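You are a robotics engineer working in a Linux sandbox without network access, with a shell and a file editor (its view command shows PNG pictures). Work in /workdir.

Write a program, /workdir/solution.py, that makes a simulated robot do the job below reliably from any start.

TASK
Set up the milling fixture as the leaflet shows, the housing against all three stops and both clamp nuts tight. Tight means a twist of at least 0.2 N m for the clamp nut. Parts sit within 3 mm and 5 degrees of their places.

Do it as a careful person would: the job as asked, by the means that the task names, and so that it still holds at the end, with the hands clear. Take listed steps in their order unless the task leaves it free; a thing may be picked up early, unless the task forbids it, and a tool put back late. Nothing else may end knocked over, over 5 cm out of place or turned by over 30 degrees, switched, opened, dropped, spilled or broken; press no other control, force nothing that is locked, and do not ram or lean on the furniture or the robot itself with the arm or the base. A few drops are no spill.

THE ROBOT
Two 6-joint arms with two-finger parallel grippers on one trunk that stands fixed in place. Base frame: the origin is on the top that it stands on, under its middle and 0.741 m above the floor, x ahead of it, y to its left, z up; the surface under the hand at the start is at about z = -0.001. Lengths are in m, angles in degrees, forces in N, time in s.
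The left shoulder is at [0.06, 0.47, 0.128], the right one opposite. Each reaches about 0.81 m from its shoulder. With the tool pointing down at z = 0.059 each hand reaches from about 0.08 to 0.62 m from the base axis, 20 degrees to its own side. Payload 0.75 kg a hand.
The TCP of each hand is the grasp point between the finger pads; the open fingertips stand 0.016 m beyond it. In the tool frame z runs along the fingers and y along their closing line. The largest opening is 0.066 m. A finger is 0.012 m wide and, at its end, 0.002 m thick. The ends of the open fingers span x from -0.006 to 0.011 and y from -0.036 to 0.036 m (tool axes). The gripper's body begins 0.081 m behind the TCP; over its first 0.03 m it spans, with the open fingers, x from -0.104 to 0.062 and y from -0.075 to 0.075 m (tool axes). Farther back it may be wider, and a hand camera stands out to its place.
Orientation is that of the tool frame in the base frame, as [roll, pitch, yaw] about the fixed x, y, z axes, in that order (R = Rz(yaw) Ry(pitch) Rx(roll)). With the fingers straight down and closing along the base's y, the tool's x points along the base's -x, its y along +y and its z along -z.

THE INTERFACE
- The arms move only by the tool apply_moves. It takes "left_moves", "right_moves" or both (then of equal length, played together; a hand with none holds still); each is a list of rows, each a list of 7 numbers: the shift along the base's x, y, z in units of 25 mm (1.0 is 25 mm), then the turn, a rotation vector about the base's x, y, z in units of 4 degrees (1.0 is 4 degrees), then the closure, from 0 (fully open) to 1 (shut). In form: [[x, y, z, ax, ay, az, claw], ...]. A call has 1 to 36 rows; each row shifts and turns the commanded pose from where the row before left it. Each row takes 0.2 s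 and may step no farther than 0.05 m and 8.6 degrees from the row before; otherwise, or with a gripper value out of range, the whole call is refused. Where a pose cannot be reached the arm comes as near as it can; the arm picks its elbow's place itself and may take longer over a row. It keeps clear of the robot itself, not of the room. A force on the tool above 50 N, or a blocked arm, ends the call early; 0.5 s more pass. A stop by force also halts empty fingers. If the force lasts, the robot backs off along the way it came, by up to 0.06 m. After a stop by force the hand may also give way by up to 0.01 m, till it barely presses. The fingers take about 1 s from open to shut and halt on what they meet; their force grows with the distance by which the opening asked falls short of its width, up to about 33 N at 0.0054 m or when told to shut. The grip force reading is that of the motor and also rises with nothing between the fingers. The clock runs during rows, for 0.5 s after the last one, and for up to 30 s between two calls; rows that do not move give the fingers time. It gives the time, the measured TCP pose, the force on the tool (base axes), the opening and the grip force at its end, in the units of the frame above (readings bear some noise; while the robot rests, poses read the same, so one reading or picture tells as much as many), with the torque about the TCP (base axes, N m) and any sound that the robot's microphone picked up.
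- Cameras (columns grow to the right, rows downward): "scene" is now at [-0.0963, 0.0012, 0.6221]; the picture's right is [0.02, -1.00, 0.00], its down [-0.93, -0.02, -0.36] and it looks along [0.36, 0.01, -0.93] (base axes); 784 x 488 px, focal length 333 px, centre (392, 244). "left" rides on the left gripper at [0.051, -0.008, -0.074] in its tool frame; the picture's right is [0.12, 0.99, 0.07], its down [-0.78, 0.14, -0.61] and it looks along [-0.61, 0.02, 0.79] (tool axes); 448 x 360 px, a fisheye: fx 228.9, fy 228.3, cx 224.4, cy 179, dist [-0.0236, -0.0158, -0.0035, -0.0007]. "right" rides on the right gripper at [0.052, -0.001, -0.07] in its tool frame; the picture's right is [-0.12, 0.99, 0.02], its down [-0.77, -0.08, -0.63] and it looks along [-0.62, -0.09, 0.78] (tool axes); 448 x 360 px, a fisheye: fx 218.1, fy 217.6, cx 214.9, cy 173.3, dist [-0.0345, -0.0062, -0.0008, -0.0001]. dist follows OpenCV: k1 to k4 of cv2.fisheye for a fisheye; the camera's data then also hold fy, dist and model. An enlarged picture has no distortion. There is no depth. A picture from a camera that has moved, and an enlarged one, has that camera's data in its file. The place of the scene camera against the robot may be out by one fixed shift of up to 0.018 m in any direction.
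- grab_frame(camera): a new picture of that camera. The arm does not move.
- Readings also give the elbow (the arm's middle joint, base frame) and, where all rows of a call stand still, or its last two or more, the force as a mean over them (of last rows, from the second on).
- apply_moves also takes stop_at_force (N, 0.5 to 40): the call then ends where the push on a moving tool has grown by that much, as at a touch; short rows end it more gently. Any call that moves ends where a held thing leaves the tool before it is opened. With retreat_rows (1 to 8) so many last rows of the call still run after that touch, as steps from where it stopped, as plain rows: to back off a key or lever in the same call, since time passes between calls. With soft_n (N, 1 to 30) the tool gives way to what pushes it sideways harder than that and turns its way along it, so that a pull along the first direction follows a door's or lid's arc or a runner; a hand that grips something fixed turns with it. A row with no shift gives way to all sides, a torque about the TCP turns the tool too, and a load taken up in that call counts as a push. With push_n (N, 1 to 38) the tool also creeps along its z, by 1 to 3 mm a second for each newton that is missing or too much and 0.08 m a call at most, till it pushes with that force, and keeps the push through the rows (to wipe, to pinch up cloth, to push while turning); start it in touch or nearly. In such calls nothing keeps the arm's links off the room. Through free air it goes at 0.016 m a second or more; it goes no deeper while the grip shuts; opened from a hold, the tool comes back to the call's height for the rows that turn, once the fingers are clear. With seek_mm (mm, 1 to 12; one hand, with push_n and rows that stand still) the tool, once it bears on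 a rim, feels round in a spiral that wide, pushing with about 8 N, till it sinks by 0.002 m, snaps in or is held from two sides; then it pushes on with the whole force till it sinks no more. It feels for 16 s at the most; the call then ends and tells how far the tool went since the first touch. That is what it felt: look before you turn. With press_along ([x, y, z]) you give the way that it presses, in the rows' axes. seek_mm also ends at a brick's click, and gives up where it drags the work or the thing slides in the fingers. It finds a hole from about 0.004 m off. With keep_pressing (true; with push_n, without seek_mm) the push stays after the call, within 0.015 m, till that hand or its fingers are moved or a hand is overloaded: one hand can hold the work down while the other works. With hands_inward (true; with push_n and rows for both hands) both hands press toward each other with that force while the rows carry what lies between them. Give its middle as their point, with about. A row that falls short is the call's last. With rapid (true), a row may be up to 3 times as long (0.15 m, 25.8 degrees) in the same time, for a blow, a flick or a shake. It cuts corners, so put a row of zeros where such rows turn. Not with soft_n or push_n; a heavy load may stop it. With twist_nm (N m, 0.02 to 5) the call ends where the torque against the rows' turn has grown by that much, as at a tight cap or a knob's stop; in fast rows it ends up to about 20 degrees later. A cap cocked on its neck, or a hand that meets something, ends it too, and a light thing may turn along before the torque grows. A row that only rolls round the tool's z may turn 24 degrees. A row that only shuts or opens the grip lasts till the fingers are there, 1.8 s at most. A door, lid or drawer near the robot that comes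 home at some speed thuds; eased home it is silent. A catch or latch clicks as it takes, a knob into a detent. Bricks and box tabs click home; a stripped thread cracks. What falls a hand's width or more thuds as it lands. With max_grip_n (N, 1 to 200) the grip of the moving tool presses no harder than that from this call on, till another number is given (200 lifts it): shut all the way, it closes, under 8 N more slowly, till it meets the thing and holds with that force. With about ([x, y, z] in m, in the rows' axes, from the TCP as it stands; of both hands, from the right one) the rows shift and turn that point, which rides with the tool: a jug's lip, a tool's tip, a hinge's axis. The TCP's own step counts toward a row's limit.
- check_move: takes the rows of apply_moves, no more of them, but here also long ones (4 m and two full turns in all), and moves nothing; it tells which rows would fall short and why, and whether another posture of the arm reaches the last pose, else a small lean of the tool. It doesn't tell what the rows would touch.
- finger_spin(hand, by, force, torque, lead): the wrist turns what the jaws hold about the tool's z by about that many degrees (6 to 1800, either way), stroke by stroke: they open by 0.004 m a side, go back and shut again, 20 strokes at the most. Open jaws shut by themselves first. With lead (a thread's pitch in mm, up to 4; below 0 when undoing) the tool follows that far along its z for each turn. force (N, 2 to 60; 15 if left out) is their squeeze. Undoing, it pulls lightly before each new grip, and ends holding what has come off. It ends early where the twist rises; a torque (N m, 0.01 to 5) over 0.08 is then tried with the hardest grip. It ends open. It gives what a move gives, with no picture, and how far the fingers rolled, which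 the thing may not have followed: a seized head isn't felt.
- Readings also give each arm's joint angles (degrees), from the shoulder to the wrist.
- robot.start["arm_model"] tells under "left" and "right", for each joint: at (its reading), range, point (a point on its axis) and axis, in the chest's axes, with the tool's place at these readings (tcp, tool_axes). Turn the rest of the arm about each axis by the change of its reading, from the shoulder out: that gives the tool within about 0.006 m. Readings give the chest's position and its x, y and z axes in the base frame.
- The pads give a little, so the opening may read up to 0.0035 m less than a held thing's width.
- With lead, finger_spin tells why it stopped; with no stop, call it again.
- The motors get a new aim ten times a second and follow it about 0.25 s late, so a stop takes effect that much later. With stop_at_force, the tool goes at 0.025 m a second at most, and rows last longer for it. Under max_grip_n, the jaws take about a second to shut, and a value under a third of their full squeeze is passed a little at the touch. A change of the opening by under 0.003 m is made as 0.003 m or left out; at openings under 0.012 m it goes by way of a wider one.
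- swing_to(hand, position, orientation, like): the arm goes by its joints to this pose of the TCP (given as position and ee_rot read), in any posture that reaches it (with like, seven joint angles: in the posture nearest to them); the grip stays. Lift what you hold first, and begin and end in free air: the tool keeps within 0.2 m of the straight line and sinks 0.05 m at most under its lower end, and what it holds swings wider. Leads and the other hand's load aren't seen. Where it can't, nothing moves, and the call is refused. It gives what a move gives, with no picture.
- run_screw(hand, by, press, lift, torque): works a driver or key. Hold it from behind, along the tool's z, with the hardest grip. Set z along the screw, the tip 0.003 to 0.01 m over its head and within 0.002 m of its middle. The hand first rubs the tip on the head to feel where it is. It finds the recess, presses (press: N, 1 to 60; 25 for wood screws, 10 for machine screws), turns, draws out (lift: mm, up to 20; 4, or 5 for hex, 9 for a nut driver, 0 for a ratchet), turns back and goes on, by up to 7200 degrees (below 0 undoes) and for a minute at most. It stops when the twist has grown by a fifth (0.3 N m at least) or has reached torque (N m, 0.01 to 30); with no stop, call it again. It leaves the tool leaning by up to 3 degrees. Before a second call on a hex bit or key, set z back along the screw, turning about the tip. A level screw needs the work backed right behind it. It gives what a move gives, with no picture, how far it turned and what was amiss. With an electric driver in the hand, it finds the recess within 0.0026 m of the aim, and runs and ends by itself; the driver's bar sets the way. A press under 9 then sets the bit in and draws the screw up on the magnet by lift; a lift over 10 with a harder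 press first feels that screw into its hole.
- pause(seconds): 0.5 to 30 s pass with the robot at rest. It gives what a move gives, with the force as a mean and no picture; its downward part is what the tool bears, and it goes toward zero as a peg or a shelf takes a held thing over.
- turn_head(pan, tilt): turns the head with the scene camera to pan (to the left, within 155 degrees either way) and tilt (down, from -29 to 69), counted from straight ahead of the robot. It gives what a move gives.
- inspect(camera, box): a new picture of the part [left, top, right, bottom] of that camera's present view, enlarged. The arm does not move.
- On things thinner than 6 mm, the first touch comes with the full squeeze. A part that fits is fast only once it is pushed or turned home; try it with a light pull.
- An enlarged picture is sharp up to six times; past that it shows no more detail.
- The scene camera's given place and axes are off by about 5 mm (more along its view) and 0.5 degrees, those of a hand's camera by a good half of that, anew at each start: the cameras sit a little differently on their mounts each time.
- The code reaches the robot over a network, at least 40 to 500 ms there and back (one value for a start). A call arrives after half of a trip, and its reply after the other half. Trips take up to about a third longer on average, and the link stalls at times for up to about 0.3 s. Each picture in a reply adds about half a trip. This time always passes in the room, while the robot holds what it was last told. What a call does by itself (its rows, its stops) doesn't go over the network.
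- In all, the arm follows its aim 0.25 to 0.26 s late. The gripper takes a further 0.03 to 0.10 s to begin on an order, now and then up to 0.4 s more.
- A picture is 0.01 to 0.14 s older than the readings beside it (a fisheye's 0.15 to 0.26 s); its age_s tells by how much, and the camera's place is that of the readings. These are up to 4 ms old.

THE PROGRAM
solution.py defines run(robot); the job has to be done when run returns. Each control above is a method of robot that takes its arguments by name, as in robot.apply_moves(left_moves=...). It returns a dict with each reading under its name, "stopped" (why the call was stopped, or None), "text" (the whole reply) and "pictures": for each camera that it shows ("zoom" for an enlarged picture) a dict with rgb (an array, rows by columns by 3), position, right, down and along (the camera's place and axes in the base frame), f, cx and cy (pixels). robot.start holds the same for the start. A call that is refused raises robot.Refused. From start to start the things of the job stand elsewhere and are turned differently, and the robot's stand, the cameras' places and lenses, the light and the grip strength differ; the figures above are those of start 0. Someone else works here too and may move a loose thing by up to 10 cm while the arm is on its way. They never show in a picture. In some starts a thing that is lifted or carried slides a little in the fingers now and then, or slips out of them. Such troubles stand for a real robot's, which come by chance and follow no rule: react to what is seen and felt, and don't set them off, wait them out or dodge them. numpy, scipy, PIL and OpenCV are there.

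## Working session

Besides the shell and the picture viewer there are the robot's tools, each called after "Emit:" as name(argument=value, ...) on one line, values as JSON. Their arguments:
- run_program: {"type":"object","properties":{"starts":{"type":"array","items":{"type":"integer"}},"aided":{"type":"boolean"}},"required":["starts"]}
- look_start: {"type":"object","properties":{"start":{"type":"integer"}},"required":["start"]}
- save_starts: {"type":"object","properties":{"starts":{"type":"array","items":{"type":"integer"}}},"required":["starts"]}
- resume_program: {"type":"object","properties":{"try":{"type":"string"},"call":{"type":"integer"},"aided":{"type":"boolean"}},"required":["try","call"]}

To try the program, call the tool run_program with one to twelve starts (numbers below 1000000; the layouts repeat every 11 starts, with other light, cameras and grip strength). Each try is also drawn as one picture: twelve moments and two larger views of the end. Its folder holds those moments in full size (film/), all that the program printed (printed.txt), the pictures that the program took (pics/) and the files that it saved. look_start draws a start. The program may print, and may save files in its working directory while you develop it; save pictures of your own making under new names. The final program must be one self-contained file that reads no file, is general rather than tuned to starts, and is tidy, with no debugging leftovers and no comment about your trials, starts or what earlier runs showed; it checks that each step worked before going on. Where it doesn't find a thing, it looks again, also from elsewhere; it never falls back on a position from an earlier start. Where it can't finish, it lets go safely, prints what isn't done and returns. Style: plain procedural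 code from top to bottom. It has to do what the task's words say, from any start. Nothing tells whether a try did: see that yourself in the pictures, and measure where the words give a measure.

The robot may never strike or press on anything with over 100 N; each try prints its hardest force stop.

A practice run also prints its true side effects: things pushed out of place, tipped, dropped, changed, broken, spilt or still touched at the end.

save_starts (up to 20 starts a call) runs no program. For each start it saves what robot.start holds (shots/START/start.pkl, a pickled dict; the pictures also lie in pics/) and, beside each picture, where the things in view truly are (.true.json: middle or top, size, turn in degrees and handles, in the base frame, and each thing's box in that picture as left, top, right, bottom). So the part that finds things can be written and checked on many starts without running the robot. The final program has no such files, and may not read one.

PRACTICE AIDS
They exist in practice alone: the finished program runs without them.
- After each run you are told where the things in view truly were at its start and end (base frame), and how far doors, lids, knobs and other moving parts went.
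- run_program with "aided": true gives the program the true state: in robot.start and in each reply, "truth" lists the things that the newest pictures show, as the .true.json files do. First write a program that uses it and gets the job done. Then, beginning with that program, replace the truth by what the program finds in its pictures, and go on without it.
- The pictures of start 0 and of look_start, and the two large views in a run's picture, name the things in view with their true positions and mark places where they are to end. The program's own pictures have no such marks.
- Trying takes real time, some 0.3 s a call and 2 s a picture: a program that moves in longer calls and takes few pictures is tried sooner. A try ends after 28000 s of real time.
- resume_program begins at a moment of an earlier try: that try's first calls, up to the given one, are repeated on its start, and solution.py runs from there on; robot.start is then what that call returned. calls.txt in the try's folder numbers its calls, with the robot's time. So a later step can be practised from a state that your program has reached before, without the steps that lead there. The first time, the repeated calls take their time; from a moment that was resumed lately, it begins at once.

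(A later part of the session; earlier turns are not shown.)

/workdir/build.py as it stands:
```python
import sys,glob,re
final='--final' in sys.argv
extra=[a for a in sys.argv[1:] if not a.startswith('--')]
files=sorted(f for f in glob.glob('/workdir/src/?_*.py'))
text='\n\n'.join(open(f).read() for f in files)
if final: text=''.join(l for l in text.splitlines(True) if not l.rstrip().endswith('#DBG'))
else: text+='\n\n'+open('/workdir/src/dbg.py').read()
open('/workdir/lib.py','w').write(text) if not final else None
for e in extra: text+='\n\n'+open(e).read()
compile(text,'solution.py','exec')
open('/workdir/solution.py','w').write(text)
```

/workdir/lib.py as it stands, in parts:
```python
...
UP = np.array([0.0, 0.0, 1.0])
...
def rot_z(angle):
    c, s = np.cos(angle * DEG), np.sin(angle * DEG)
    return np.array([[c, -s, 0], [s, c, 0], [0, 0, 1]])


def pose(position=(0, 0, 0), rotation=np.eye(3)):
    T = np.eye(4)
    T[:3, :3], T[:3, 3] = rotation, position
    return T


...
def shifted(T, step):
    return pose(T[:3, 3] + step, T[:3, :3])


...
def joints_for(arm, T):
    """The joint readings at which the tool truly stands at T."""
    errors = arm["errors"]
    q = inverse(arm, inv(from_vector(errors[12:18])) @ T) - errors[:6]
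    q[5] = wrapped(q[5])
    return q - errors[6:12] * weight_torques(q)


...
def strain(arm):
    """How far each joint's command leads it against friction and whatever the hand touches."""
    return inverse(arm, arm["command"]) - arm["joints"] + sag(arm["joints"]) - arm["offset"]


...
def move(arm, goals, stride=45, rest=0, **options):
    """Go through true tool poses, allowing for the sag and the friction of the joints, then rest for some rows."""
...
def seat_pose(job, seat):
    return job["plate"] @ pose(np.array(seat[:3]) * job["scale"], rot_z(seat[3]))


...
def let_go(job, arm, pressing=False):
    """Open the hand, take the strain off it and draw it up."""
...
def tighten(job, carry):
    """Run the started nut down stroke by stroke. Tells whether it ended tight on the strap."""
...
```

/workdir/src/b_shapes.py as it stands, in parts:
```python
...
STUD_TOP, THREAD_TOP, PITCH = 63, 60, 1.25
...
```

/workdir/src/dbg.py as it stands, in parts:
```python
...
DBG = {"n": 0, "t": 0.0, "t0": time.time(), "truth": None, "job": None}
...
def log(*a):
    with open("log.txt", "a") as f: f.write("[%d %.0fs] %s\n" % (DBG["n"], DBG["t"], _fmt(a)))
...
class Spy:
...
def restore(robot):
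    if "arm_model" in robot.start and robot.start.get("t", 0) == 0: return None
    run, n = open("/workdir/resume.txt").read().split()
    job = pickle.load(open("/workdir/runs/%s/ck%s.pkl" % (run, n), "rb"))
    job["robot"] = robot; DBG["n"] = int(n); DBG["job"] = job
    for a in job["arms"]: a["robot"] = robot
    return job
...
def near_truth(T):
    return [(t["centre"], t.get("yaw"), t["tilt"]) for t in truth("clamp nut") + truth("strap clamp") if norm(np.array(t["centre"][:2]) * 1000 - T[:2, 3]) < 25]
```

```bash
cd /workdir && cat $(ls -d runs/019*/ | tail -1)log.txt | grep -v "\. held\|settled" | cut -c1-260
```

```text
[497 0s] checkpoint 497
[531 684s] plan nut [ 35.94 123.97  -1.42] -> [  81.55 -131.34  -22.      0.  ] left cost 14.79 lean 0.00 [-94.  24. 106.   2.  50. -28.] [-88.  60.  43.   2.  77.   3.]
[534 694s] look nut 0.64 [ 0.49 -0.16  0.11] 0.00 TRUE[2.6 0.2 0.1] tilt 0/0.0
[536 696s] look nut 0.64 [0.23 0.08 0.11] 0.00 TRUE[ 2.3  0.1 -0. ] tilt 0/0.0
[540 702s] gripped -1.64 [-0.74 -0.13  0.76 -0.55  0.73  0.29] [-0.6  0.5 -0.2]
[541 702s] held 0.65 [-0.2  -0.01 -0.01 -0.01 -0.04  0.  ] TRUE[ 2.3 -0.   0.4] tilt 0/0.7
[543 706s]    . travel (200, 200) 3.85 14
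[546 712s] held 0.63 [-0.   -0.04  0.19 -0.01  0.01 -0.  ] TRUE[ 2.9 -0.1  1. ] tilt 0/0.3
[548 715s] held 0.62 [ 0.01 -0.   -0.03 -0.01 -0.03  0.  ] TRUE[ 3.4 -0.3  1. ] tilt 1/0.2
[552 721s]    . feel [ 0.88 -0.11  0.36] 3.74 [-0.1  1.1  4.7]
[553 722s]    . feel [ 0.88 -0.28  0.37] 6.75 [0.9 5.  4.3]
[555 724s]    . let go [ 0.12 -2.14 -0.04]
[558 728s] look nut 0.65 [ 0.29 -1.62  0.03] 0.00 TRUE[ 2.8 -0.1  0.5] tilt 0/0.0
[558 728s] placed nut [1.99 1.01 0.03]
[558 728s]    . travel (200, 200) 4.60 14
[583 741s] plan nut [ 81.17 -81.9   -1.67] -> [82  0 54  0] right cost 6.96 lean 0.00 [87. 29. 98. -2. 52. 95.] [ 71.  29.  82.  -2.  68. -57.]
[586 754s] look nut 0.65 [ 0.02 -0.09  0.06] 0.00 TRUE[ 2.8 -0.   0.4] tilt 0/0.0
[588 756s] look nut 0.62 [ 0.03 -0.24  0.12] 0.00 TRUE[2.8 0.2 0.3] tilt 0/0.0
[592 762s] gripped -1.64 [-0.58  0.8   0.05  0.51  0.31  0.14] [-0.2  0.1  0.3]
[593 762s] held 0.66 [-0.32 -0.28 -0.02 -0.   -0.04 -0.  ] TRUE[ 2.7 -0.1  0.1] tilt 0/0.5
[598 772s] held 0.65 [-0.01  0.07  2.33  0.   -0.01 -0.  ] TRUE[ 3.   0.1 -0.6] tilt 1/0.1
[599 772s] plate 0.72 [-0.15 -0.23  0.09] 0.02 z -0.20
[601 775s] held 0.67 [ 0.    0.02 -0.    0.   -0.02  0.  ] TRUE[ 3.3 -0.2 -0.5] tilt 1/0.3
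[602 775s] plate 0.80 [-0.04  0.03  0.01] 0.04 z -0.19
[607 782s]    . feel [-0.55  0.68 10.77] 5.64 [-2.  -6.5  5.8]
[608 789s]    . stroke -55.94 152.44 [-0.43 -0.77  9.86] aim 5.2 F [-1.2 -1.9  5.2] T [-0.08, 0.09, 0.08] w -1.6 [([0.208, -0.07, 0.086], 174.0, 0), ([0.209, -0.071, 0.066], 95.0, 0)]
[608 789s] MISSED nut 9.86
[609 790s]    . pull 9.85 [ 2.   0.3 -6.1]
[610 791s]    . pull 9.85 [  0.7   0.4 -10.5]
[611 792s]    . pull 9.85 [  1.7   1.7 -16.3]
[611 792s] checkpoint 611
[619 817s]    . stroke -147.46 152.43 [-0.36  0.81  3.57] aim 4.6 F [ 1.9  3.  -1.3] T [0.0, 0.1, 0.08] w -1.3 [([0.208, -0.07, 0.085], -125.0, 0), ([0.209, -0.071, 0.066], 95.0, 0)]
[626 840s]    . stroke -146.75 152.49 [-0.36  0.53  2.41] aim 3.6 F [1.6 4.9 0.3] T [-0.11, 0.22, 0.07] w -1.6 [([0.208, -0.07, 0.084], -65.0, 0), ([0.209, -0.071, 0.066], 95.0, 0)]
[633 864s]    . stroke -147.06 152.43 [-0.25  0.08  0.4 ] aim 1.5 F [ 1.8  4.2 -0.2] T [0.05, 0.2, 0.06] w -1.6 [([0.208, -0.07, 0.083], -5.0, 0), ([0.209, -0.071, 0.066], 95.0, 0)]
[643 890s]    . stroke -146.89 152.56 [-0.64  0.52  0.61] aim 1.6 F [2.2 5.5 0.2] T [-0.12, 0.19, 0.05] w -1.3 [([0.208, -0.07, 0.082], 57.0, 0), ([0.209, -0.071, 0.066], 95.0, 0)]
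[650 914s]    . stroke -147.17 152.31 [-0.45  0.44  0.2 ] aim 1.0 F [ 2.1  6.1 -0.8] T [-0.06, 0.1, 0.06] w -1.6 [([0.208, -0.07, 0.081], 120.0, 0), ([0.209, -0.071, 0.066], 95.0, 0)]
[658 938s]    . stroke -147.51 152.44 [-0.36 -0.17 -0.53] aim 0.5 F [ 1.   1.7 -2.2] T [0.1, 0.01, 0.03] w -1.3 [([0.208, -0.07, 0.08], 179.0, 0), ([0.209, -0.071, 0.066], 95.0, 0)]
[667 964s]    . stroke -146.69 152.00 [-0.55  0.68 -1.5 ] aim -0.7 F [ 1.5  1.9 -1.8] T [0.06, -0.02, 0.3] w -1.6 [([0.208, -0.07, 0.079], -116.0, 0), ([0.208, -0.071, 0.066], 95.0, 0)]
[674 980s] STOP right stopped in row 3 (right hand): the torque grew by the amount asked; the commanded pose is now the measured one [ 0.4 -0.4  4.4]
[674 980s]    . stroke -147.37 -132.41 [0.46 0.3  1.48] aim 1.7 F [ 0.4 -0.4  4.4] T [-0.16, 0.01, -0.18] w -1.3 [([0.208, -0.07, 0.079], -123.0, 0), ([0.208, -0.071, 0.066], 95.0, 0)]
[682 990s] STOP right stopped in row 3 (right hand): the torque grew by the amount asked; the commanded pose is now the measured one [-0.1 -1.2 -0.5]
[682 990s]    . stroke -147.14 -130.11 [ 0.21  0.07 -0.66] aim -0.4 F [-0.1 -1.2 -0.5] T [0.15, 0.01, -0.19] w -1.3 [([0.208, -0.07, 0.079], -125.0, 0), ([0.208, -0.071, 0.066], 95.0, 0)]
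[688 998s] STOP right stopped in row 3 (right hand): the torque grew by the amount asked; the commanded pose is now the measured one [ 0.3 -1.1  0. ]
[688 998s]    . stroke -146.90 -129.71 [ 0.49 -0.04 -1.15] aim -0.8 F [ 0.3 -1.1  0. ] T [0.19, 0.02, -0.14] w -1.3 [([0.208, -0.07, 0.079], -125.0, 0), ([0.208, -0.071, 0.066], 95.0, 0)]
[695 1008s] STOP right stopped in row 3 (right hand): the torque grew by the amount asked; the commanded pose is now the measured one [ 0.1  1.  -0.1]
[695 1008s]    . stroke -146.71 -128.56 [ 3.69  1.   -0.76] aim -0.8 F [ 0.1  1.  -0.1] T [0.03, 0.02, -0.21] w -1.6 [([0.208, -0.07, 0.079], -128.0, 0), ([0.208, -0.071, 0.066], 95.0, 0)]
[700 1015s] STOP right stopped in row 4 (right hand): the torque grew by the amount asked; the commanded pose is now the measured one [-0.6 -0.3 -0.5]
[700 1015s]    . stroke -147.23 -127.06 [-1.04 -0.27  0.36] aim 0.2 F [-0.6 -0.3 -0.5] T [0.11, -0.01, -0.21] w -1.3 [([0.208, -0.07, 0.079], -128.0, 0), ([0.208, -0.071, 0.066], 95.0, 0)]
[708 1026s] STOP right stopped in row 4 (right hand): the torque grew by the amount asked; the commanded pose is now the measured one [0.5 0.4 0.3]
[708 1026s]    . stroke -147.10 -127.43 [3.28 1.23 0.13] aim 0.0 F [0.5 0.4 0.3] T [0.14, 0.0, -0.15] w -1.6 [([0.208, -0.07, 0.079], -129.0, 0), ([0.208, -0.071, 0.066], 95.0, 0)]
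[715 1035s] STOP right stopped in row 5 (right hand): the torque grew by the amount asked; the commanded pose is now the measured one [ 0.7  0.2 -1. ]
[715 1035s]    . stroke -147.23 -124.42 [ 1.05  0.15 -0.56] aim -0.5 F [ 0.7  0.2 -1. ] T [0.17, -0.05, -0.19] w -1.3 [([0.208, -0.07, 0.079], -130.0, 0), ([0.208, -0.071, 0.066], 95.0, 0)]
[722 1045s] STOP right stopped in row 5 (right hand): the torque grew by the amount asked; the commanded pose is now the measured one [-1.  -1.6  1.3]
[722 1045s]    . stroke -146.55 -122.59 [-4.75 -1.09  0.18] aim -0.1 F [-1.  -1.6  1.3] T [0.08, -0.03, -0.2] w -1.3 [([0.208, -0.07, 0.079], -131.0, 0), ([0.208, -0.071, 0.066], 95.0, 0)]
[730 1056s] STOP right stopped in row 5 (right hand): the torque grew by the amount asked; the commanded pose is now the measured one [-0.7 -0.9  0.2]
[730 1056s]    . stroke -146.32 -122.61 [ 0.31 -0.01 -1.07] aim -1.2 F [-0.7 -0.9  0.2] T [0.1, 0.0, -0.21] w -1.3 [([0.208, -0.07, 0.079], -132.0, 0), ([0.208, -0.071, 0.066], 95.0, 0)]
[736 1063s] STOP right stopped in row 3 (right hand): the torque grew by the amount asked; the commanded pose is now the measured one [-0.1  0.2 -0.1]
[736 1063s]    . stroke -147.04 -141.16 [-0.35  0.42 -0.72] aim -0.8 F [-0.1  0.2 -0.1] T [0.03, 0.02, -0.21] w -1.6 [([0.208, -0.07, 0.079], -131.0, 0), ([0.208, -0.071, 0.066], 95.0, 0)]
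[741 1070s] STOP right stopped in row 3 (right hand): the torque grew by the amount asked; the commanded pose is now the measured one [-0.8 -0.9  0.7]
[741 1070s]    . stroke -146.86 -141.85 [-0.88 -0.22 -0.93] aim -1.1 F [-0.8 -0.9  0.7] T [0.08, 0.0, -0.3] w -1.6 [([0.208, -0.07, 0.079], -130.0, 0), ([0.208, -0.071, 0.066], 95.0, 0)]
[747 1078s] STOP right stopped in row 5 (right hand): the torque grew by the amount asked; the commanded pose is now the measured one [ 0.6 -1.   0.1]
[747 1078s]    . stroke -146.38 -118.85 [-1.46 -0.15  0.45] aim 0.6 F [ 0.6 -1.   0.1] T [0.13, -0.03, -0.25] w -1.3 [([0.208, -0.07, 0.079], -131.0, 0), ([0.208, -0.071, 0.066], 95.0, 0)]
[756 1090s] STOP right stopped in row 5 (right hand): the torque grew by the amount asked; the commanded pose is now the measured one [-0.8 -0.7 -0.4]
[756 1090s]    . stroke -146.57 -122.60 [-1.41 -0.1   0.27] aim 0.2 F [-0.8 -0.7 -0.4] T [0.05, -0.04, -0.22] w -1.3 [([0.208, -0.07, 0.079], -132.0, 0), ([0.208, -0.071, 0.066], 95.0, 0)]
[766 1110s] STOP right stopped in row 23 (right hand): the torque grew by the amount asked; the commanded pose is now the measured one [-0.5  0.   0.5]
[766 1110s]    . stroke -146.41 19.37 [-0.33 -0.63 -0.68] aim 0.5 F [-0.5  0.   0.5] T [0.22, 0.05, -0.21] w -1.3 [([0.208, -0.07, 0.079], -137.0, 0), ([0.208, -0.071, 0.066], 95.0, 0)]
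[769 1118s] RESYNC [ 0.25  0.55  2.74 -0.75 -3.52  1.13]
[777 1128s] STOP right stopped in row 5 (right hand): the torque grew by the amount asked; the commanded pose is now the measured one [-0.6 -0.6  0.2]
[777 1128s]    . stroke -146.93 -118.53 [-1.54  0.17 -0.89] aim -0.9 F [-0.6 -0.6  0.2] T [0.0, 0.03, -0.22] w -1.3 [([0.208, -0.07, 0.079], -138.0, 0), ([0.208, -0.071, 0.066], 95.0, 0)]
[785 1140s] STOP right stopped in row 5 (right hand): the torque grew by the amount asked; the commanded pose is now the measured one [ 0.  -0.3 -1.1]
[785 1140s]    . stroke -146.98 -117.35 [ 0.21  0.04 -1.66] aim -1.2 F [ 0.  -0.3 -1.1] T [0.1, -0.03, -0.17] w -1.3 [([0.208, -0.07, 0.079], -138.0, 0), ([0.208, -0.071, 0.066], 95.0, 0)]
[792 1150s] STOP right stopped in row 6 (right hand): the torque grew by the amount asked; the commanded pose is now the measured one [ 0.3 -0.5  0.5]
[792 1150s]    . stroke -147.30 -115.73 [-0.58  0.05  0.53] aim 0.7 F [ 0.3 -0.5  0.5] T [0.1, -0.05, -0.19] w -1.3 [([0.208, -0.07, 0.079], -139.0, 0), ([0.208, -0.071, 0.066], 95.0, 0)]
[800 1162s] STOP right stopped in row 6 (right hand): the torque grew by the amount asked; the commanded pose is now the measured one [-0.3 -0.8  0.8]
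[800 1162s]    . stroke -147.27 -115.95 [-1.31 -0.01  0.03] aim -0.3 F [-0.3 -0.8  0.8] T [0.07, -0.09, -0.18] w -1.3 [([0.208, -0.07, 0.079], -139.0, 0), ([0.208, -0.071, 0.066], 95.0, 0)]
[807 1172s] STOP right stopped in row 3 (right hand): the torque grew by the amount asked; the commanded pose is now the measured one [-0.9 -1.1  0. ]
[807 1172s]    . stroke -147.15 -133.90 [ 1.21  1.03 -0.75] aim -1.1 F [-0.9 -1.1  0. ] T [0.08, -0.02, -0.25] w -1.6 [([0.208, -0.07, 0.079], -139.0, 0), ([0.208, -0.071, 0.066], 95.0, 0)]
[815 1183s] STOP right stopped in row 6 (right hand): the torque grew by the amount asked; the commanded pose is now the measured one [-0.2 -1.1  0.2]
[815 1183s]    . stroke -147.25 -116.22 [-0.19  0.19 -0.86] aim -0.8 F [-0.2 -1.1  0.2] T [0.11, -0.02, -0.23] w -1.3 [([0.208, -0.07, 0.079], -139.0, 0), ([0.208, -0.071, 0.066], 95.0, 0)]
[824 1194s] STOP right stopped in row 3 (right hand): the torque grew by the amount asked; the commanded pose is now the measured one [ 0.2 -0.5  0.5]
[824 1194s]    . stroke -146.52 -133.92 [-1.43 -0.3  -0.55] aim -0.6 F [ 0.2 -0.5  0.5] T [0.03, -0.07, -0.23] w -1.6 [([0.208, -0.07, 0.079], -139.0, 0), ([0.208, -0.071, 0.066], 95.0, 0)]
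[832 1204s] STOP right stopped in row 3 (right hand): the torque grew by the amount asked; the commanded pose is now the measured one [0.2 0.6 0.1]
[832 1204s]    . stroke -146.33 -134.69 [1.93 1.04 0.18] aim -0.1 F [0.2 0.6 0.1] T [0.15, -0.05, -0.21] w -1.6 [([0.208, -0.07, 0.079], -139.0, 0), ([0.208, -0.071, 0.066], 95.0, 0)]
[840 1214s] STOP right stopped in row 3 (right hand): the torque grew by the amount asked; the commanded pose is now the measured one [ 0.6 -1.2  0.2]
[840 1214s]    . stroke -146.68 -134.44 [2.34 1.15 1.56] aim 1.2 F [ 0.6 -1.2  0.2] T [0.23, 0.0, -0.25] w -1.6 [([0.208, -0.07, 0.079], -139.0, 0), ([0.208, -0.071, 0.066], 95.0, 0)]
[847 1222s] STOP right stopped in row 3 (right hand): the torque grew by the amount asked; the commanded pose is now the measured one [-0.8  0.2  0.6]
[847 1222s]    . stroke -147.15 -134.92 [0.72 0.75 1.08] aim 1.0 F [-0.8  0.2  0.6] T [-0.14, -0.09, -0.27] w -1.6 [([0.208, -0.07, 0.079], -138.0, 0), ([0.208, -0.071, 0.066], 95.0, 0)]
[857 1236s] STOP right stopped in row 5 (right hand): the torque grew by the amount asked; the commanded pose is now the measured one [ 0.3 -0.7  0. ]
[857 1236s]    . stroke -146.56 -116.43 [-1.02 -0.03  0.13] aim -0.1 F [ 0.3 -0.7  0. ] T [0.21, -0.02, -0.14] w -1.3 [([0.208, -0.07, 0.079], -139.0, 0), ([0.208, -0.071, 0.066], 95.0, 0)]
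[862 1244s] STOP right stopped in row 6 (right hand): the torque grew by the amount asked; the commanded pose is now the measured one [ 0.3 -0.7  0.7]
[862 1244s]    . stroke -146.80 -116.37 [-2.14  0.01 -0.25] aim -0.2 F [ 0.3 -0.7  0.7] T [0.03, -0.04, -0.19] w -1.3 [([0.208, -0.07, 0.079], -139.0, 0), ([0.208, -0.071, 0.066], 95.0, 0)]
[869 1255s] STOP right stopped in row 6 (right hand): the torque grew by the amount asked; the commanded pose is now the measured one [ 0.2 -0.4  0.1]
[869 1255s]    . stroke -147.01 -111.99 [-1.6   0.32 -0.98] aim -1.3 F [ 0.2 -0.4  0.1] T [0.07, -0.04, -0.18] w -1.3 [([0.208, -0.07, 0.079], -140.0, 0), ([0.208, -0.071, 0.066], 95.0, 0)]
[871 1257s]    . let go [ 2.02 -1.38  0.06]
[874 1260s] look nut 0.65 [ 1.16 -0.1   0.11] 0.00 TRUE[ 2.6 -0.1  0.2] tilt 0/0.0
[874 1260s] placed nut [-0.25 -0.42  0.11]
[874 1260s] checkpoint 874
[899 1268s] plan nut [ 32.01 280.61  -1.42] -> [-82   0  54   0] left cost 5.42 lean 0.00 [-99.  -2. 138.   2.  43.  -2.] [ -71.   25.   88.    2.   67. -160.]
[902 1280s] look nut 0.65 [ 0.75 -0.44  0.09] 0.00 TRUE[ 2.2 -0.2  0.1] tilt 0/0.0
[904 1283s] look nut 0.64 [0.02 0.31 0.07] 0.00 TRUE[ 2.2 -0.5  0. ] tilt 0/0.0
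[913 1294s] gripped -1.64 [ 1.57  1.06  1.16  0.04 -0.01 -0.48] [1.1 1.9 0.1]
[914 1294s] held 0.68 [-0.26 -0.1  -0.01 -0.02 -0.03 -0.  ] TRUE[ 2.1 -0.4  0.1] tilt 0/0.1
[917 1300s] STOP left stopped in row 5 (left hand): the held thing left the tool; the commanded pose is now the measured one [ 0.2  2.5 -1.9]
[917 1300s] END real 1548.91
```

```bash
cd /workdir && ls runs/019_start0; sed -n '610,612p' runs/019_start0/calls.txt
cat > x6.py <<'E'
def turn_nut(job, carry, height):
    arm, seat = carry["arm"], seat_pose(job, carry["seat"])
    first = arm["joints"][5]
    goals = [seat @ spin @ arm["grip"] for spin in carry["stroke"]]
    rolls = [joints_for(arm, T)[5] - first for T in goals]
    goals = [shifted(T, UP * (height - PITCH * job["scale"] * roll / 360)) for T, roll in zip(goals, rolls) if roll > 5]
    DBG["k"] = DBG.get("k", 0) + 1
    for part in ([goals] if DBG["k"] < 7 else [[g] for g in goals]):
        move(arm, part, touching=True)
        log("q6 %.1f" % arm["joints"][5], "lead %.2f" % strain(arm)[5], "Tz", arm["reply"][arm["side"] + "_torque"][2], arm["force"], arm["reply"][arm["side"] + "_finger_force"], [t[1] for t in near_truth(seat)], near_truth(seat)[0][0], arm["reply"]["text"].split("heard")[1:][:1])
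    return arm["joints"][5] - first, DBG["k"] == 8

def run(robot):
    robot = Spy(robot)
    job = restore(robot)
    arm = [a for a in job["arms"] if a["held"]][0]
    seat = (82, 0, 54, 0)
    st = sorted((pose(rotation=rot_z(a)) for a in range(0, 360, 15)), key=lambda S: joints_for(arm, seat_pose(job, seat) @ S @ arm["grip"])[5])[1:-2]
    tighten(job, {"arm": arm, "seat": seat, "turned": -400, "stroke": st})
    let_go(job, arm)
E
python3 build.py x6.py; echo "019_start0 611" > resume.txt
```

```text
calls.pkl
calls.txt
ck497.pkl
ck611.pkl
ck874.pkl
film
film.png
log.txt
pics
printed.txt
solution.py
views
610 791.2 s apply_moves
611 792.3 s apply_moves
612 793.3 s apply_moves
```

Emit:
resume_program(try="019_start0", call=611, aided=true)

```text
start 0: the program ran to its end; ended at 1022 s after 102 calls; force stops 0; side effects: the hand isn't clear of fixture nut; picture: runs/020_start0/film.png
truly, at the start (base frame, m): fixture plate middle [0.202, 0.007, 0.04], turned -85.0 degrees; rest pad middle [0.136, 0.337, 0.018], turned 147.0 degrees; rest pad middle [0.221, 0.249, 0.018], turned -45.0 degrees; rest pad middle [0.116, 0.243, 0.018], turned 106.0 degrees; stop pin middle [0.217, 0.344, 0.024], turned -6.0 degrees; stop pin middle [0.219, 0.297, 0.024], turned -167.0 degrees; stop pin middle [0.126, 0.29, 0.024], turned 90.0 degrees; heel post middle [0.309, -0.182, 0.032], turned 157.0 degrees; heel post middle [0.312, -0.23, 0.032], turned 26.0 degrees; setting block middle [0.316, -0.297, 0.025], turned 93.0 degrees; bearing housing middle [0.186, -0.215, 0.013], turned -73.0 degrees; strap clamp middle [0.059, -0.222, 0.005], turned -77.0 degrees; strap clamp middle [0.192, -0.346, 0.005], turned -121.0 degrees; clamp nut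 middle [0.035, 0.28, 0.006], turned -123.0 degrees; clamp nut middle [0.039, 0.124, 0.006], turned -87.0 degrees; leaflet middle [0.437, 0.117, 0.135], turned -96.0 degrees
truly, at the end (base frame, m): fixture plate middle [0.202, 0.008, 0.04], turned -85.0 degrees; rest pad middle [0.216, 0.046, 0.02], turned -24.0 degrees; stop pin middle [0.177, 0.064, 0.026], turned -29.0 degrees; stop pin middle [0.236, 0.044, 0.026], turned -133.0 degrees; stop pin middle [0.241, -0.021, 0.026], turned 128.0 degrees; heel post middle [0.193, 0.121, 0.034], turned -167.0 degrees; heel post middle [0.212, -0.105, 0.034], turned 76.0 degrees; setting block middle [0.163, -0.074, 0.027], turned -85.0 degrees; bearing housing middle [0.202, 0.009, 0.046], turned -85.0 degrees; strap clamp middle [0.195, 0.087, 0.066], turned -85.0 degrees; strap clamp middle [0.208, -0.071, 0.066], turned 95.0 degrees; clamp nut middle [0.035, 0.28, 0.006], turned -123.0 degrees; clamp nut middle [0.209, -0.07, 0.079], turned -156.0 degrees; heel block middle [0.311, -0.251, 0.009], turned -88.0 degrees; stop block middle [0.215, 0.299, 0.009], turned -89.0 degrees; leaflet middle [0.437, 0.117, 0.135], turned -96.0 degrees
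```

```bash
cd /workdir && cat $(ls -d runs/020*/ | tail -1)log.txt | grep -v "\. held\|settled" | cut -c1-160 | awk 'NR<8 || NR>18'
```

```text
[619 817s] q6 137.7 lead 0.25 Tz 0.05 [ 1.3  3.6 -0.5] 33.30 [-127.0, 95.0] [0.209, -0.07, 0.085] []
[626 840s] q6 137.2 lead 0.75 Tz 0.05 [-0.2  3.6 -1.7] 32.90 [-65.0, 95.0] [0.209, -0.07, 0.084] []
[633 864s] q6 137.4 lead 0.52 Tz 0.04 [ 1.4  5.4 -0.4] 32.90 [-5.0, 95.0] [0.209, -0.07, 0.083] []
[642 889s] q6 137.2 lead 0.76 Tz 0.07 [ 2.7  1.3 -3. ] 32.80 [55.0, 95.0] [0.209, -0.07, 0.082] []
[649 912s] q6 137.5 lead 0.44 Tz 0.03 [ 1.   1.4 -2.4] 33.10 [115.0, 95.0] [0.209, -0.07, 0.081] []
[657 937s] q6 137.3 lead 0.64 Tz 0.08 [1.1 5.5 0. ] 32.70 [175.0, 95.0] [0.209, -0.07, 0.08] []
[665 954s] q6 -147.1 lead 0.59 Tz 0.04 [-2.  -6.9  0.5] 33.00 [160.0, 95.0] [0.209, -0.07, 0.08] []
[677 969s] q6 32.6 lead 0.35 Tz 0.07 [1.7 1.8 0.1] 33.00 [-21.0, 95.0] [0.209, -0.07, 0.079] []
[678 970s] q6 47.6 lead 0.27 Tz 0.04 [ 1.2  1.7 -0.4] 32.80 [-36.0, 95.0] [0.209, -0.07, 0.079] []
[679 972s] q6 62.5 lead 0.29 Tz 0.06 [ 1.6 -0.5  1. ] 33.20 [-51.0, 95.0] [0.209, -0.07, 0.079] []
[680 973s] q6 77.2 lead 0.55 Tz 0.10 [0.6 1.1 0.3] 33.40 [-66.0, 95.0] [0.209, -0.07, 0.079] []
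[681 974s] q6 92.4 lead 0.36 Tz 0.09 [1.6 3.4 0.2] 32.70 [-81.0, 95.0] [0.209, -0.07, 0.079] []
[682 975s] q6 107.4 lead 0.35 Tz 0.10 [-0.1 -0.7  0.9] 33.10 [-96.0, 95.0] [0.209, -0.07, 0.079] []
[683 977s] q6 121.8 lead 1.06 Tz 0.18 [ 1.4  2.8 -0.4] 32.40 [-110.0, 95.0] [0.209, -0.07, 0.079] []
[684 978s] q6 136.6 lead 1.30 Tz 0.27 [ 0.2 -0.5  0.8] 32.70 [-125.0, 95.0] [0.209, -0.07, 0.079] []
[690 993s] q6 -147.1 lead 0.62 Tz 0.30 [ 2.5  6.3 -0.6] 33.10 [-131.0, 95.0] [0.209, -0.07, 0.079] []
[691 994s] q6 -132.4 lead 0.95 Tz 0.33 [ 0.5 -2.8 -0.7] 33.00 [-142.0, 95.0] [0.209, -0.07, 0.079] []
[692 995s] q6 -117.5 lead 1.11 Tz 0.31 [-1.8 -3.9 -0.1] 32.30 [-143.0, 95.0] [0.209, -0.07, 0.079] []
[693 997s] q6 -102.5 lead 1.18 Tz 0.32 [-0.3 -0.7  0.1] 32.50 [-146.0, 95.0] [0.209, -0.07, 0.079] []
[694 998s] q6 -87.2 lead 0.90 Tz 0.24 [-1.1 -4.   0.9] 32.60 [-147.0, 95.0] [0.209, -0.07, 0.079] []
[695 999s] q6 -72.3 lead 0.96 Tz 0.31 [-0.4 -1.3 -0.2] 33.10 [-148.0, 95.0] [0.209, -0.07, 0.079] []
[696 1001s] q6 -57.6 lead 1.21 Tz 0.38 [-0.2 -1.8 -0.7] 32.90 [-149.0, 95.0] [0.209, -0.07, 0.079] []
[697 1002s] q6 -42.5 lead 1.08 Tz 0.23 [-1.5 -2.8 -0.2] 33.20 [-149.0, 95.0] [0.209, -0.07, 0.079] []
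[698 1003s] q6 -27.7 lead 1.16 Tz 0.27 [0.2 0.3 2.5] 32.70 [-150.0, 95.0] [0.209, -0.07, 0.079] []
[699 1004s] q6 -13.0 lead 1.34 Tz 0.42 [1.5 0.5 1.3] 32.90 [-150.0, 95.0] [0.209, -0.07, 0.079] []
[700 1006s] q6 2.3 lead 0.87 Tz 0.20 [1.  1.6 1.5] 32.90 [-151.0, 95.0] [0.209, -0.07, 0.079] []
[701 1007s] q6 16.9 lead 1.15 Tz 0.30 [1.4 1.1 1.1] 32.70 [-152.0, 95.0] [0.209, -0.07, 0.079] []
[702 1008s] q6 32.0 lead 1.00 Tz 0.46 [ 0.   1.9 -0.9] 32.90 [-152.0, 95.0] [0.209, -0.07, 0.079] []
[703 1009s] q6 46.9 lead 0.98 Tz 0.19 [2.  3.2 0.7] 33.30 [-153.0, 95.0] [0.209, -0.07, 0.079] []
[704 1010s] q6 61.8 lead 1.00 Tz 0.30 [ 2.   4.2 -1.1] 33.30 [-153.0, 95.0] [0.209, -0.07, 0.079] []
[705 1012s] q6 76.4 lead 1.36 Tz 0.36 [ 1.   3.7 -0.9] 32.30 [-154.0, 95.0] [0.209, -0.07, 0.079] []
[706 1013s] q6 92.0 lead 0.73 Tz 0.21 [ 2.2  3.2 -1.3] 33.00 [-154.0, 95.0] [0.209, -0.07, 0.079] []
[707 1014s] q6 106.2 lead 1.56 Tz 0.33 [ 1.3  3.6 -0.9] 33.00 [-155.0, 95.0] [0.209, -0.07, 0.079] []
[708 1015s] q6 121.6 lead 1.24 Tz 0.34 [ 2.   2.  -0.8] 32.90 [-155.0, 95.0] [0.209, -0.07, 0.079] []
[709 1016s] q6 136.9 lead 1.06 Tz 0.17 [ 1.9  3.4 -1.4] 32.90 [-156.0, 95.0] [0.209, -0.07, 0.079] []
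[709 1016s] tight after 1995.15
[711 1019s]    . let go [-0.55 -1.19  0.11]
```

```bash
cd /workdir
for s in 0 1 2 3 4 5; do grep -h "placed" runs/017_start$s/log.txt | sed 's/.*placed //; s/rest pad/pad/; s/stop pin/stop/;s/heel post/post/;s/setting //' | tr -s ' ' | tr '\n' ' '; echo; done; grep -h -B8 "placed housing" runs/017_start[0-4]/log.txt | grep "press\|let go\|look" | cut -c1-150; grep -h -B1 "placed strap" runs/017_start[0-4]/log.txt | grep look | cut -c1-120
```

```text
pad [ 0.28 -0.08 0.08] pad [-0.33 0.19 0.04] pad [0.21 0.2 0.09] stop [-0.01 0.41 0. ] stop [-0.34 0.16 -0.03] stop [-0.44 -0.22 -0.09] housing [-2.5 1.72 -0.54] post [-0.16 0.74 0.04] post [ 0.34 0.06 -0.01] block [-0.25 0.06 0.23] strap [ 0.23 0.12 -0.1 ] strap [-0.58 0.41 -0.04] nut [ 7.9 -0.18 0.07] 
pad [0.56 0.19 0.03] pad [0.44 0.06 0.1 ] pad [0.42 0.16 0.06] stop [ 0.3 -0.24 -0.04] stop [ 0.37 -0.08 -0. ] stop [ 0.21 -0.48 -0.04] housing [-1. 1.02 -0.05] post [0.07 0.76 0. ] post [ 0.53 -0.35 0.04] block [0.26 0.26 0.13] strap [-0.42 0.11 -0.17] strap [0.03 0.38 0.07] 
pad [ 0.36 0.19 -0. ] pad [0.22 0.31 0.01] pad [ 0.16 -0.16 0.06] stop [0.1 0.18 0. ] stop [-0.34 0.03 -0.04] stop [-0. 0.09 -0.05] housing [-0.28 -0.3 -0.1 ] post [ 0.04 -0.35 0.02] post [-0.05 0.34 -0.02] block [0.39 0.01 0.25] strap [ 0.07 0.61 -0.3 ] strap [-0.19 0.12 -0.15] 
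pad [0.78 0.01 0.05] pad [ 0.8 -0.22 0.02] pad [0.38 0.18 0.09] stop [ 0.58 0.64 -0.05] stop [-0.17 0.63 -0.12] stop [-0.26 0.2 -0.06] housing [-1.44 1.16 0.23] post [ 0.06 0.33 -0. ] post [-0.25 -0.16 0.06] block [-0.39 -0.08 0.22] strap [ 0.17 0.31 -0.17] strap [-0.81 -0.52 0.02] nut [ 1.6 -0.49 -0. ] 
pad [ 0.49 -0.08 0.09] pad [ 0.2 -0.04 0.06] pad [ 0.4 -0.06 0.08] stop [-0.29 -0.57 -0.11] stop [-0.52 0.45 -0.01] stop [-0.09 -0.27 -0.02] housing [-1.41 0.69 -0.06] post [ 0.15 -0. -0.03] post [ 0.17 -0.65 -0.02] block [0.06 0.36 0.3 ] strap [ 0.38 0.07 -0.23] strap [-0.22 -0.01 -0.08] 
pad [ 0.48 -0.17 0.06] pad [ 0.63 -0.64 0.06] pad [1.59 0.38 0.17] stop [ 0.67 0.3 -0.06] 
[313 428s]    . press [-2.06  1.61 12.04 -0.8  -0.28  0.47] [-4.7 -6.3 -0.3]
[314 430s]    . press [-2.98  1.85 12.63 -1.08 -0.99  0.51] [ -5.5 -15.7   3.7]
[315 431s]    . press [-4.02  2.55 12.43 -1.08 -0.98  0.51] [ -7.7 -17.2   3.1]
[317 433s]    . let go [0.6  3.24 6.19]
[320 437s] look housing 0.73 [-0.26 -1.06 -0.54] -0.34 TRUE[ 2.4 -0.1  0.9] tilt 0/0.0
[312 342s]    . press [-1.62  1.08 12.74 -0.31 -0.11  0.01] [-2.4 -5.7 -3.2]
[313 343s]    . press [-2.31  1.49 13.62 -0.76 -1.15 -0.02] [ -5.6 -18.3   1.3]
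[314 345s]    . press [-2.69  1.65 13.8  -0.84 -1.4   0.43] [ -6.  -20.1   2.2]
[316 346s]    . let go [1.98 2.41 8.66]
[319 350s] look housing 0.66 [ 0.06 -1.19 -0.05] -0.43 TRUE[-2.4  3.8  0.8] tilt 0/0.0
[302 415s]    . press [-2.09  1.14 10.67 -0.02  0.1   0.15] [-1.7 -6.4 -2.5]
[303 416s]    . press [-2.74  1.43 11.38 -0.3  -1.01  0.43] [ -4.1 -19.2   3.5]
[304 418s]    . press [-2.91  1.41 11.46 -0.59 -1.01  0.42] [ -5.6 -18.3   5.4]
[306 421s]    . let go [0.66 2.36 7.3 ]
[309 424s] look housing 0.67 [-1.07 -2.25 -0.1 ] -0.10 TRUE[ 1.6 -1.3 -0.8] tilt 0/0.0
[327 428s]    . press [-1.45  1.12 11.18 -0.16 -0.04  0.31] [-3.7 -7.6  1.7]
[328 430s]    . press [-2.6   1.47 11.64 -0.33 -0.84  0.2 ] [ -3.9 -18.5   8. ]
[329 432s]    . press [-2.99  1.56 11.82 -0.62 -0.96  0.19] [ -5.6 -19.2   8.1]
[331 434s]    . let go [0.66 1.68 2.7 ]
[334 437s] look housing 0.75 [ 0.35 -1.01  0.23] 0.11 TRUE[-2.2 -1.2 -2.2] tilt 0/0.0
[328 357s]    . press [-1.93  0.83 10.74 -0.66 -0.5   0.54] [-2.9 -6.9  3. ]
[329 359s]    . press [-2.24  1.31 10.82 -1.04 -1.71  0.67] [ -7.  -21.8   5.7]
[330 360s]    . press [-2.49  1.52 10.83 -1.04 -1.81  0.67] [ -7.3 -23.1   5.9]
[332 362s]    . let go [-0.    2.22  3.63]
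[335 364s] look housing 0.70 [-0.35 -0.61 -0.06] -0.54 TRUE[-2.9  0.1 -0.8] tilt 0/0.0
[460 619s] look strap 0.75 [ 0.32 -1.71 -0.1 ] 0.19 TRUE[2.4 0.  0.4] tilt 0/0.0
[497 669s] look strap 0.71 [ 0.28  0.08 -0.04] -0.04 TRUE[3.4 0.1 0.4] tilt 0/0.0
[479 518s] look strap 0.71 [ 0.21 -0.84 -0.17] 0.09 TRUE[-2.   2.3  1.2] tilt 0/0.0
[513 555s] look strap 0.66 [-0.08 -0.01  0.07] -0.01 TRUE[-2.3  3.2  0.4] tilt 0/0.0
[448 609s] look strap 0.71 [-0.63 -2.37 -0.3 ] 0.16 TRUE[ 1.7 -1.2 -0.2] tilt 0/0.0
[493 665s] look strap 0.66 [ 0.19  0.99 -0.15] -0.07 TRUE[ 0.7 -1.9 -0.2] tilt 0/0.0
[475 613s] look strap 0.76 [ 0.34 -0.3  -0.17] 0.04 TRUE[-1.8 -1.  -1.2] tilt 0/0.0
[512 662s] look strap 0.58 [-0.02 -2.55  0.02] 1.62 TRUE[-2.8 -0.3 -1.4] tilt 0/0.0
[492 538s] look strap 0.73 [ 0.49 -1.29 -0.23] -0.19 TRUE[-2.7  0.3 -1.1] tilt 0/0.0
[522 572s] look strap 0.67 [-0.03  0.28 -0.08] -0.06 TRUE[-1.9  0.1 -1.1] tilt 0/0.0
```

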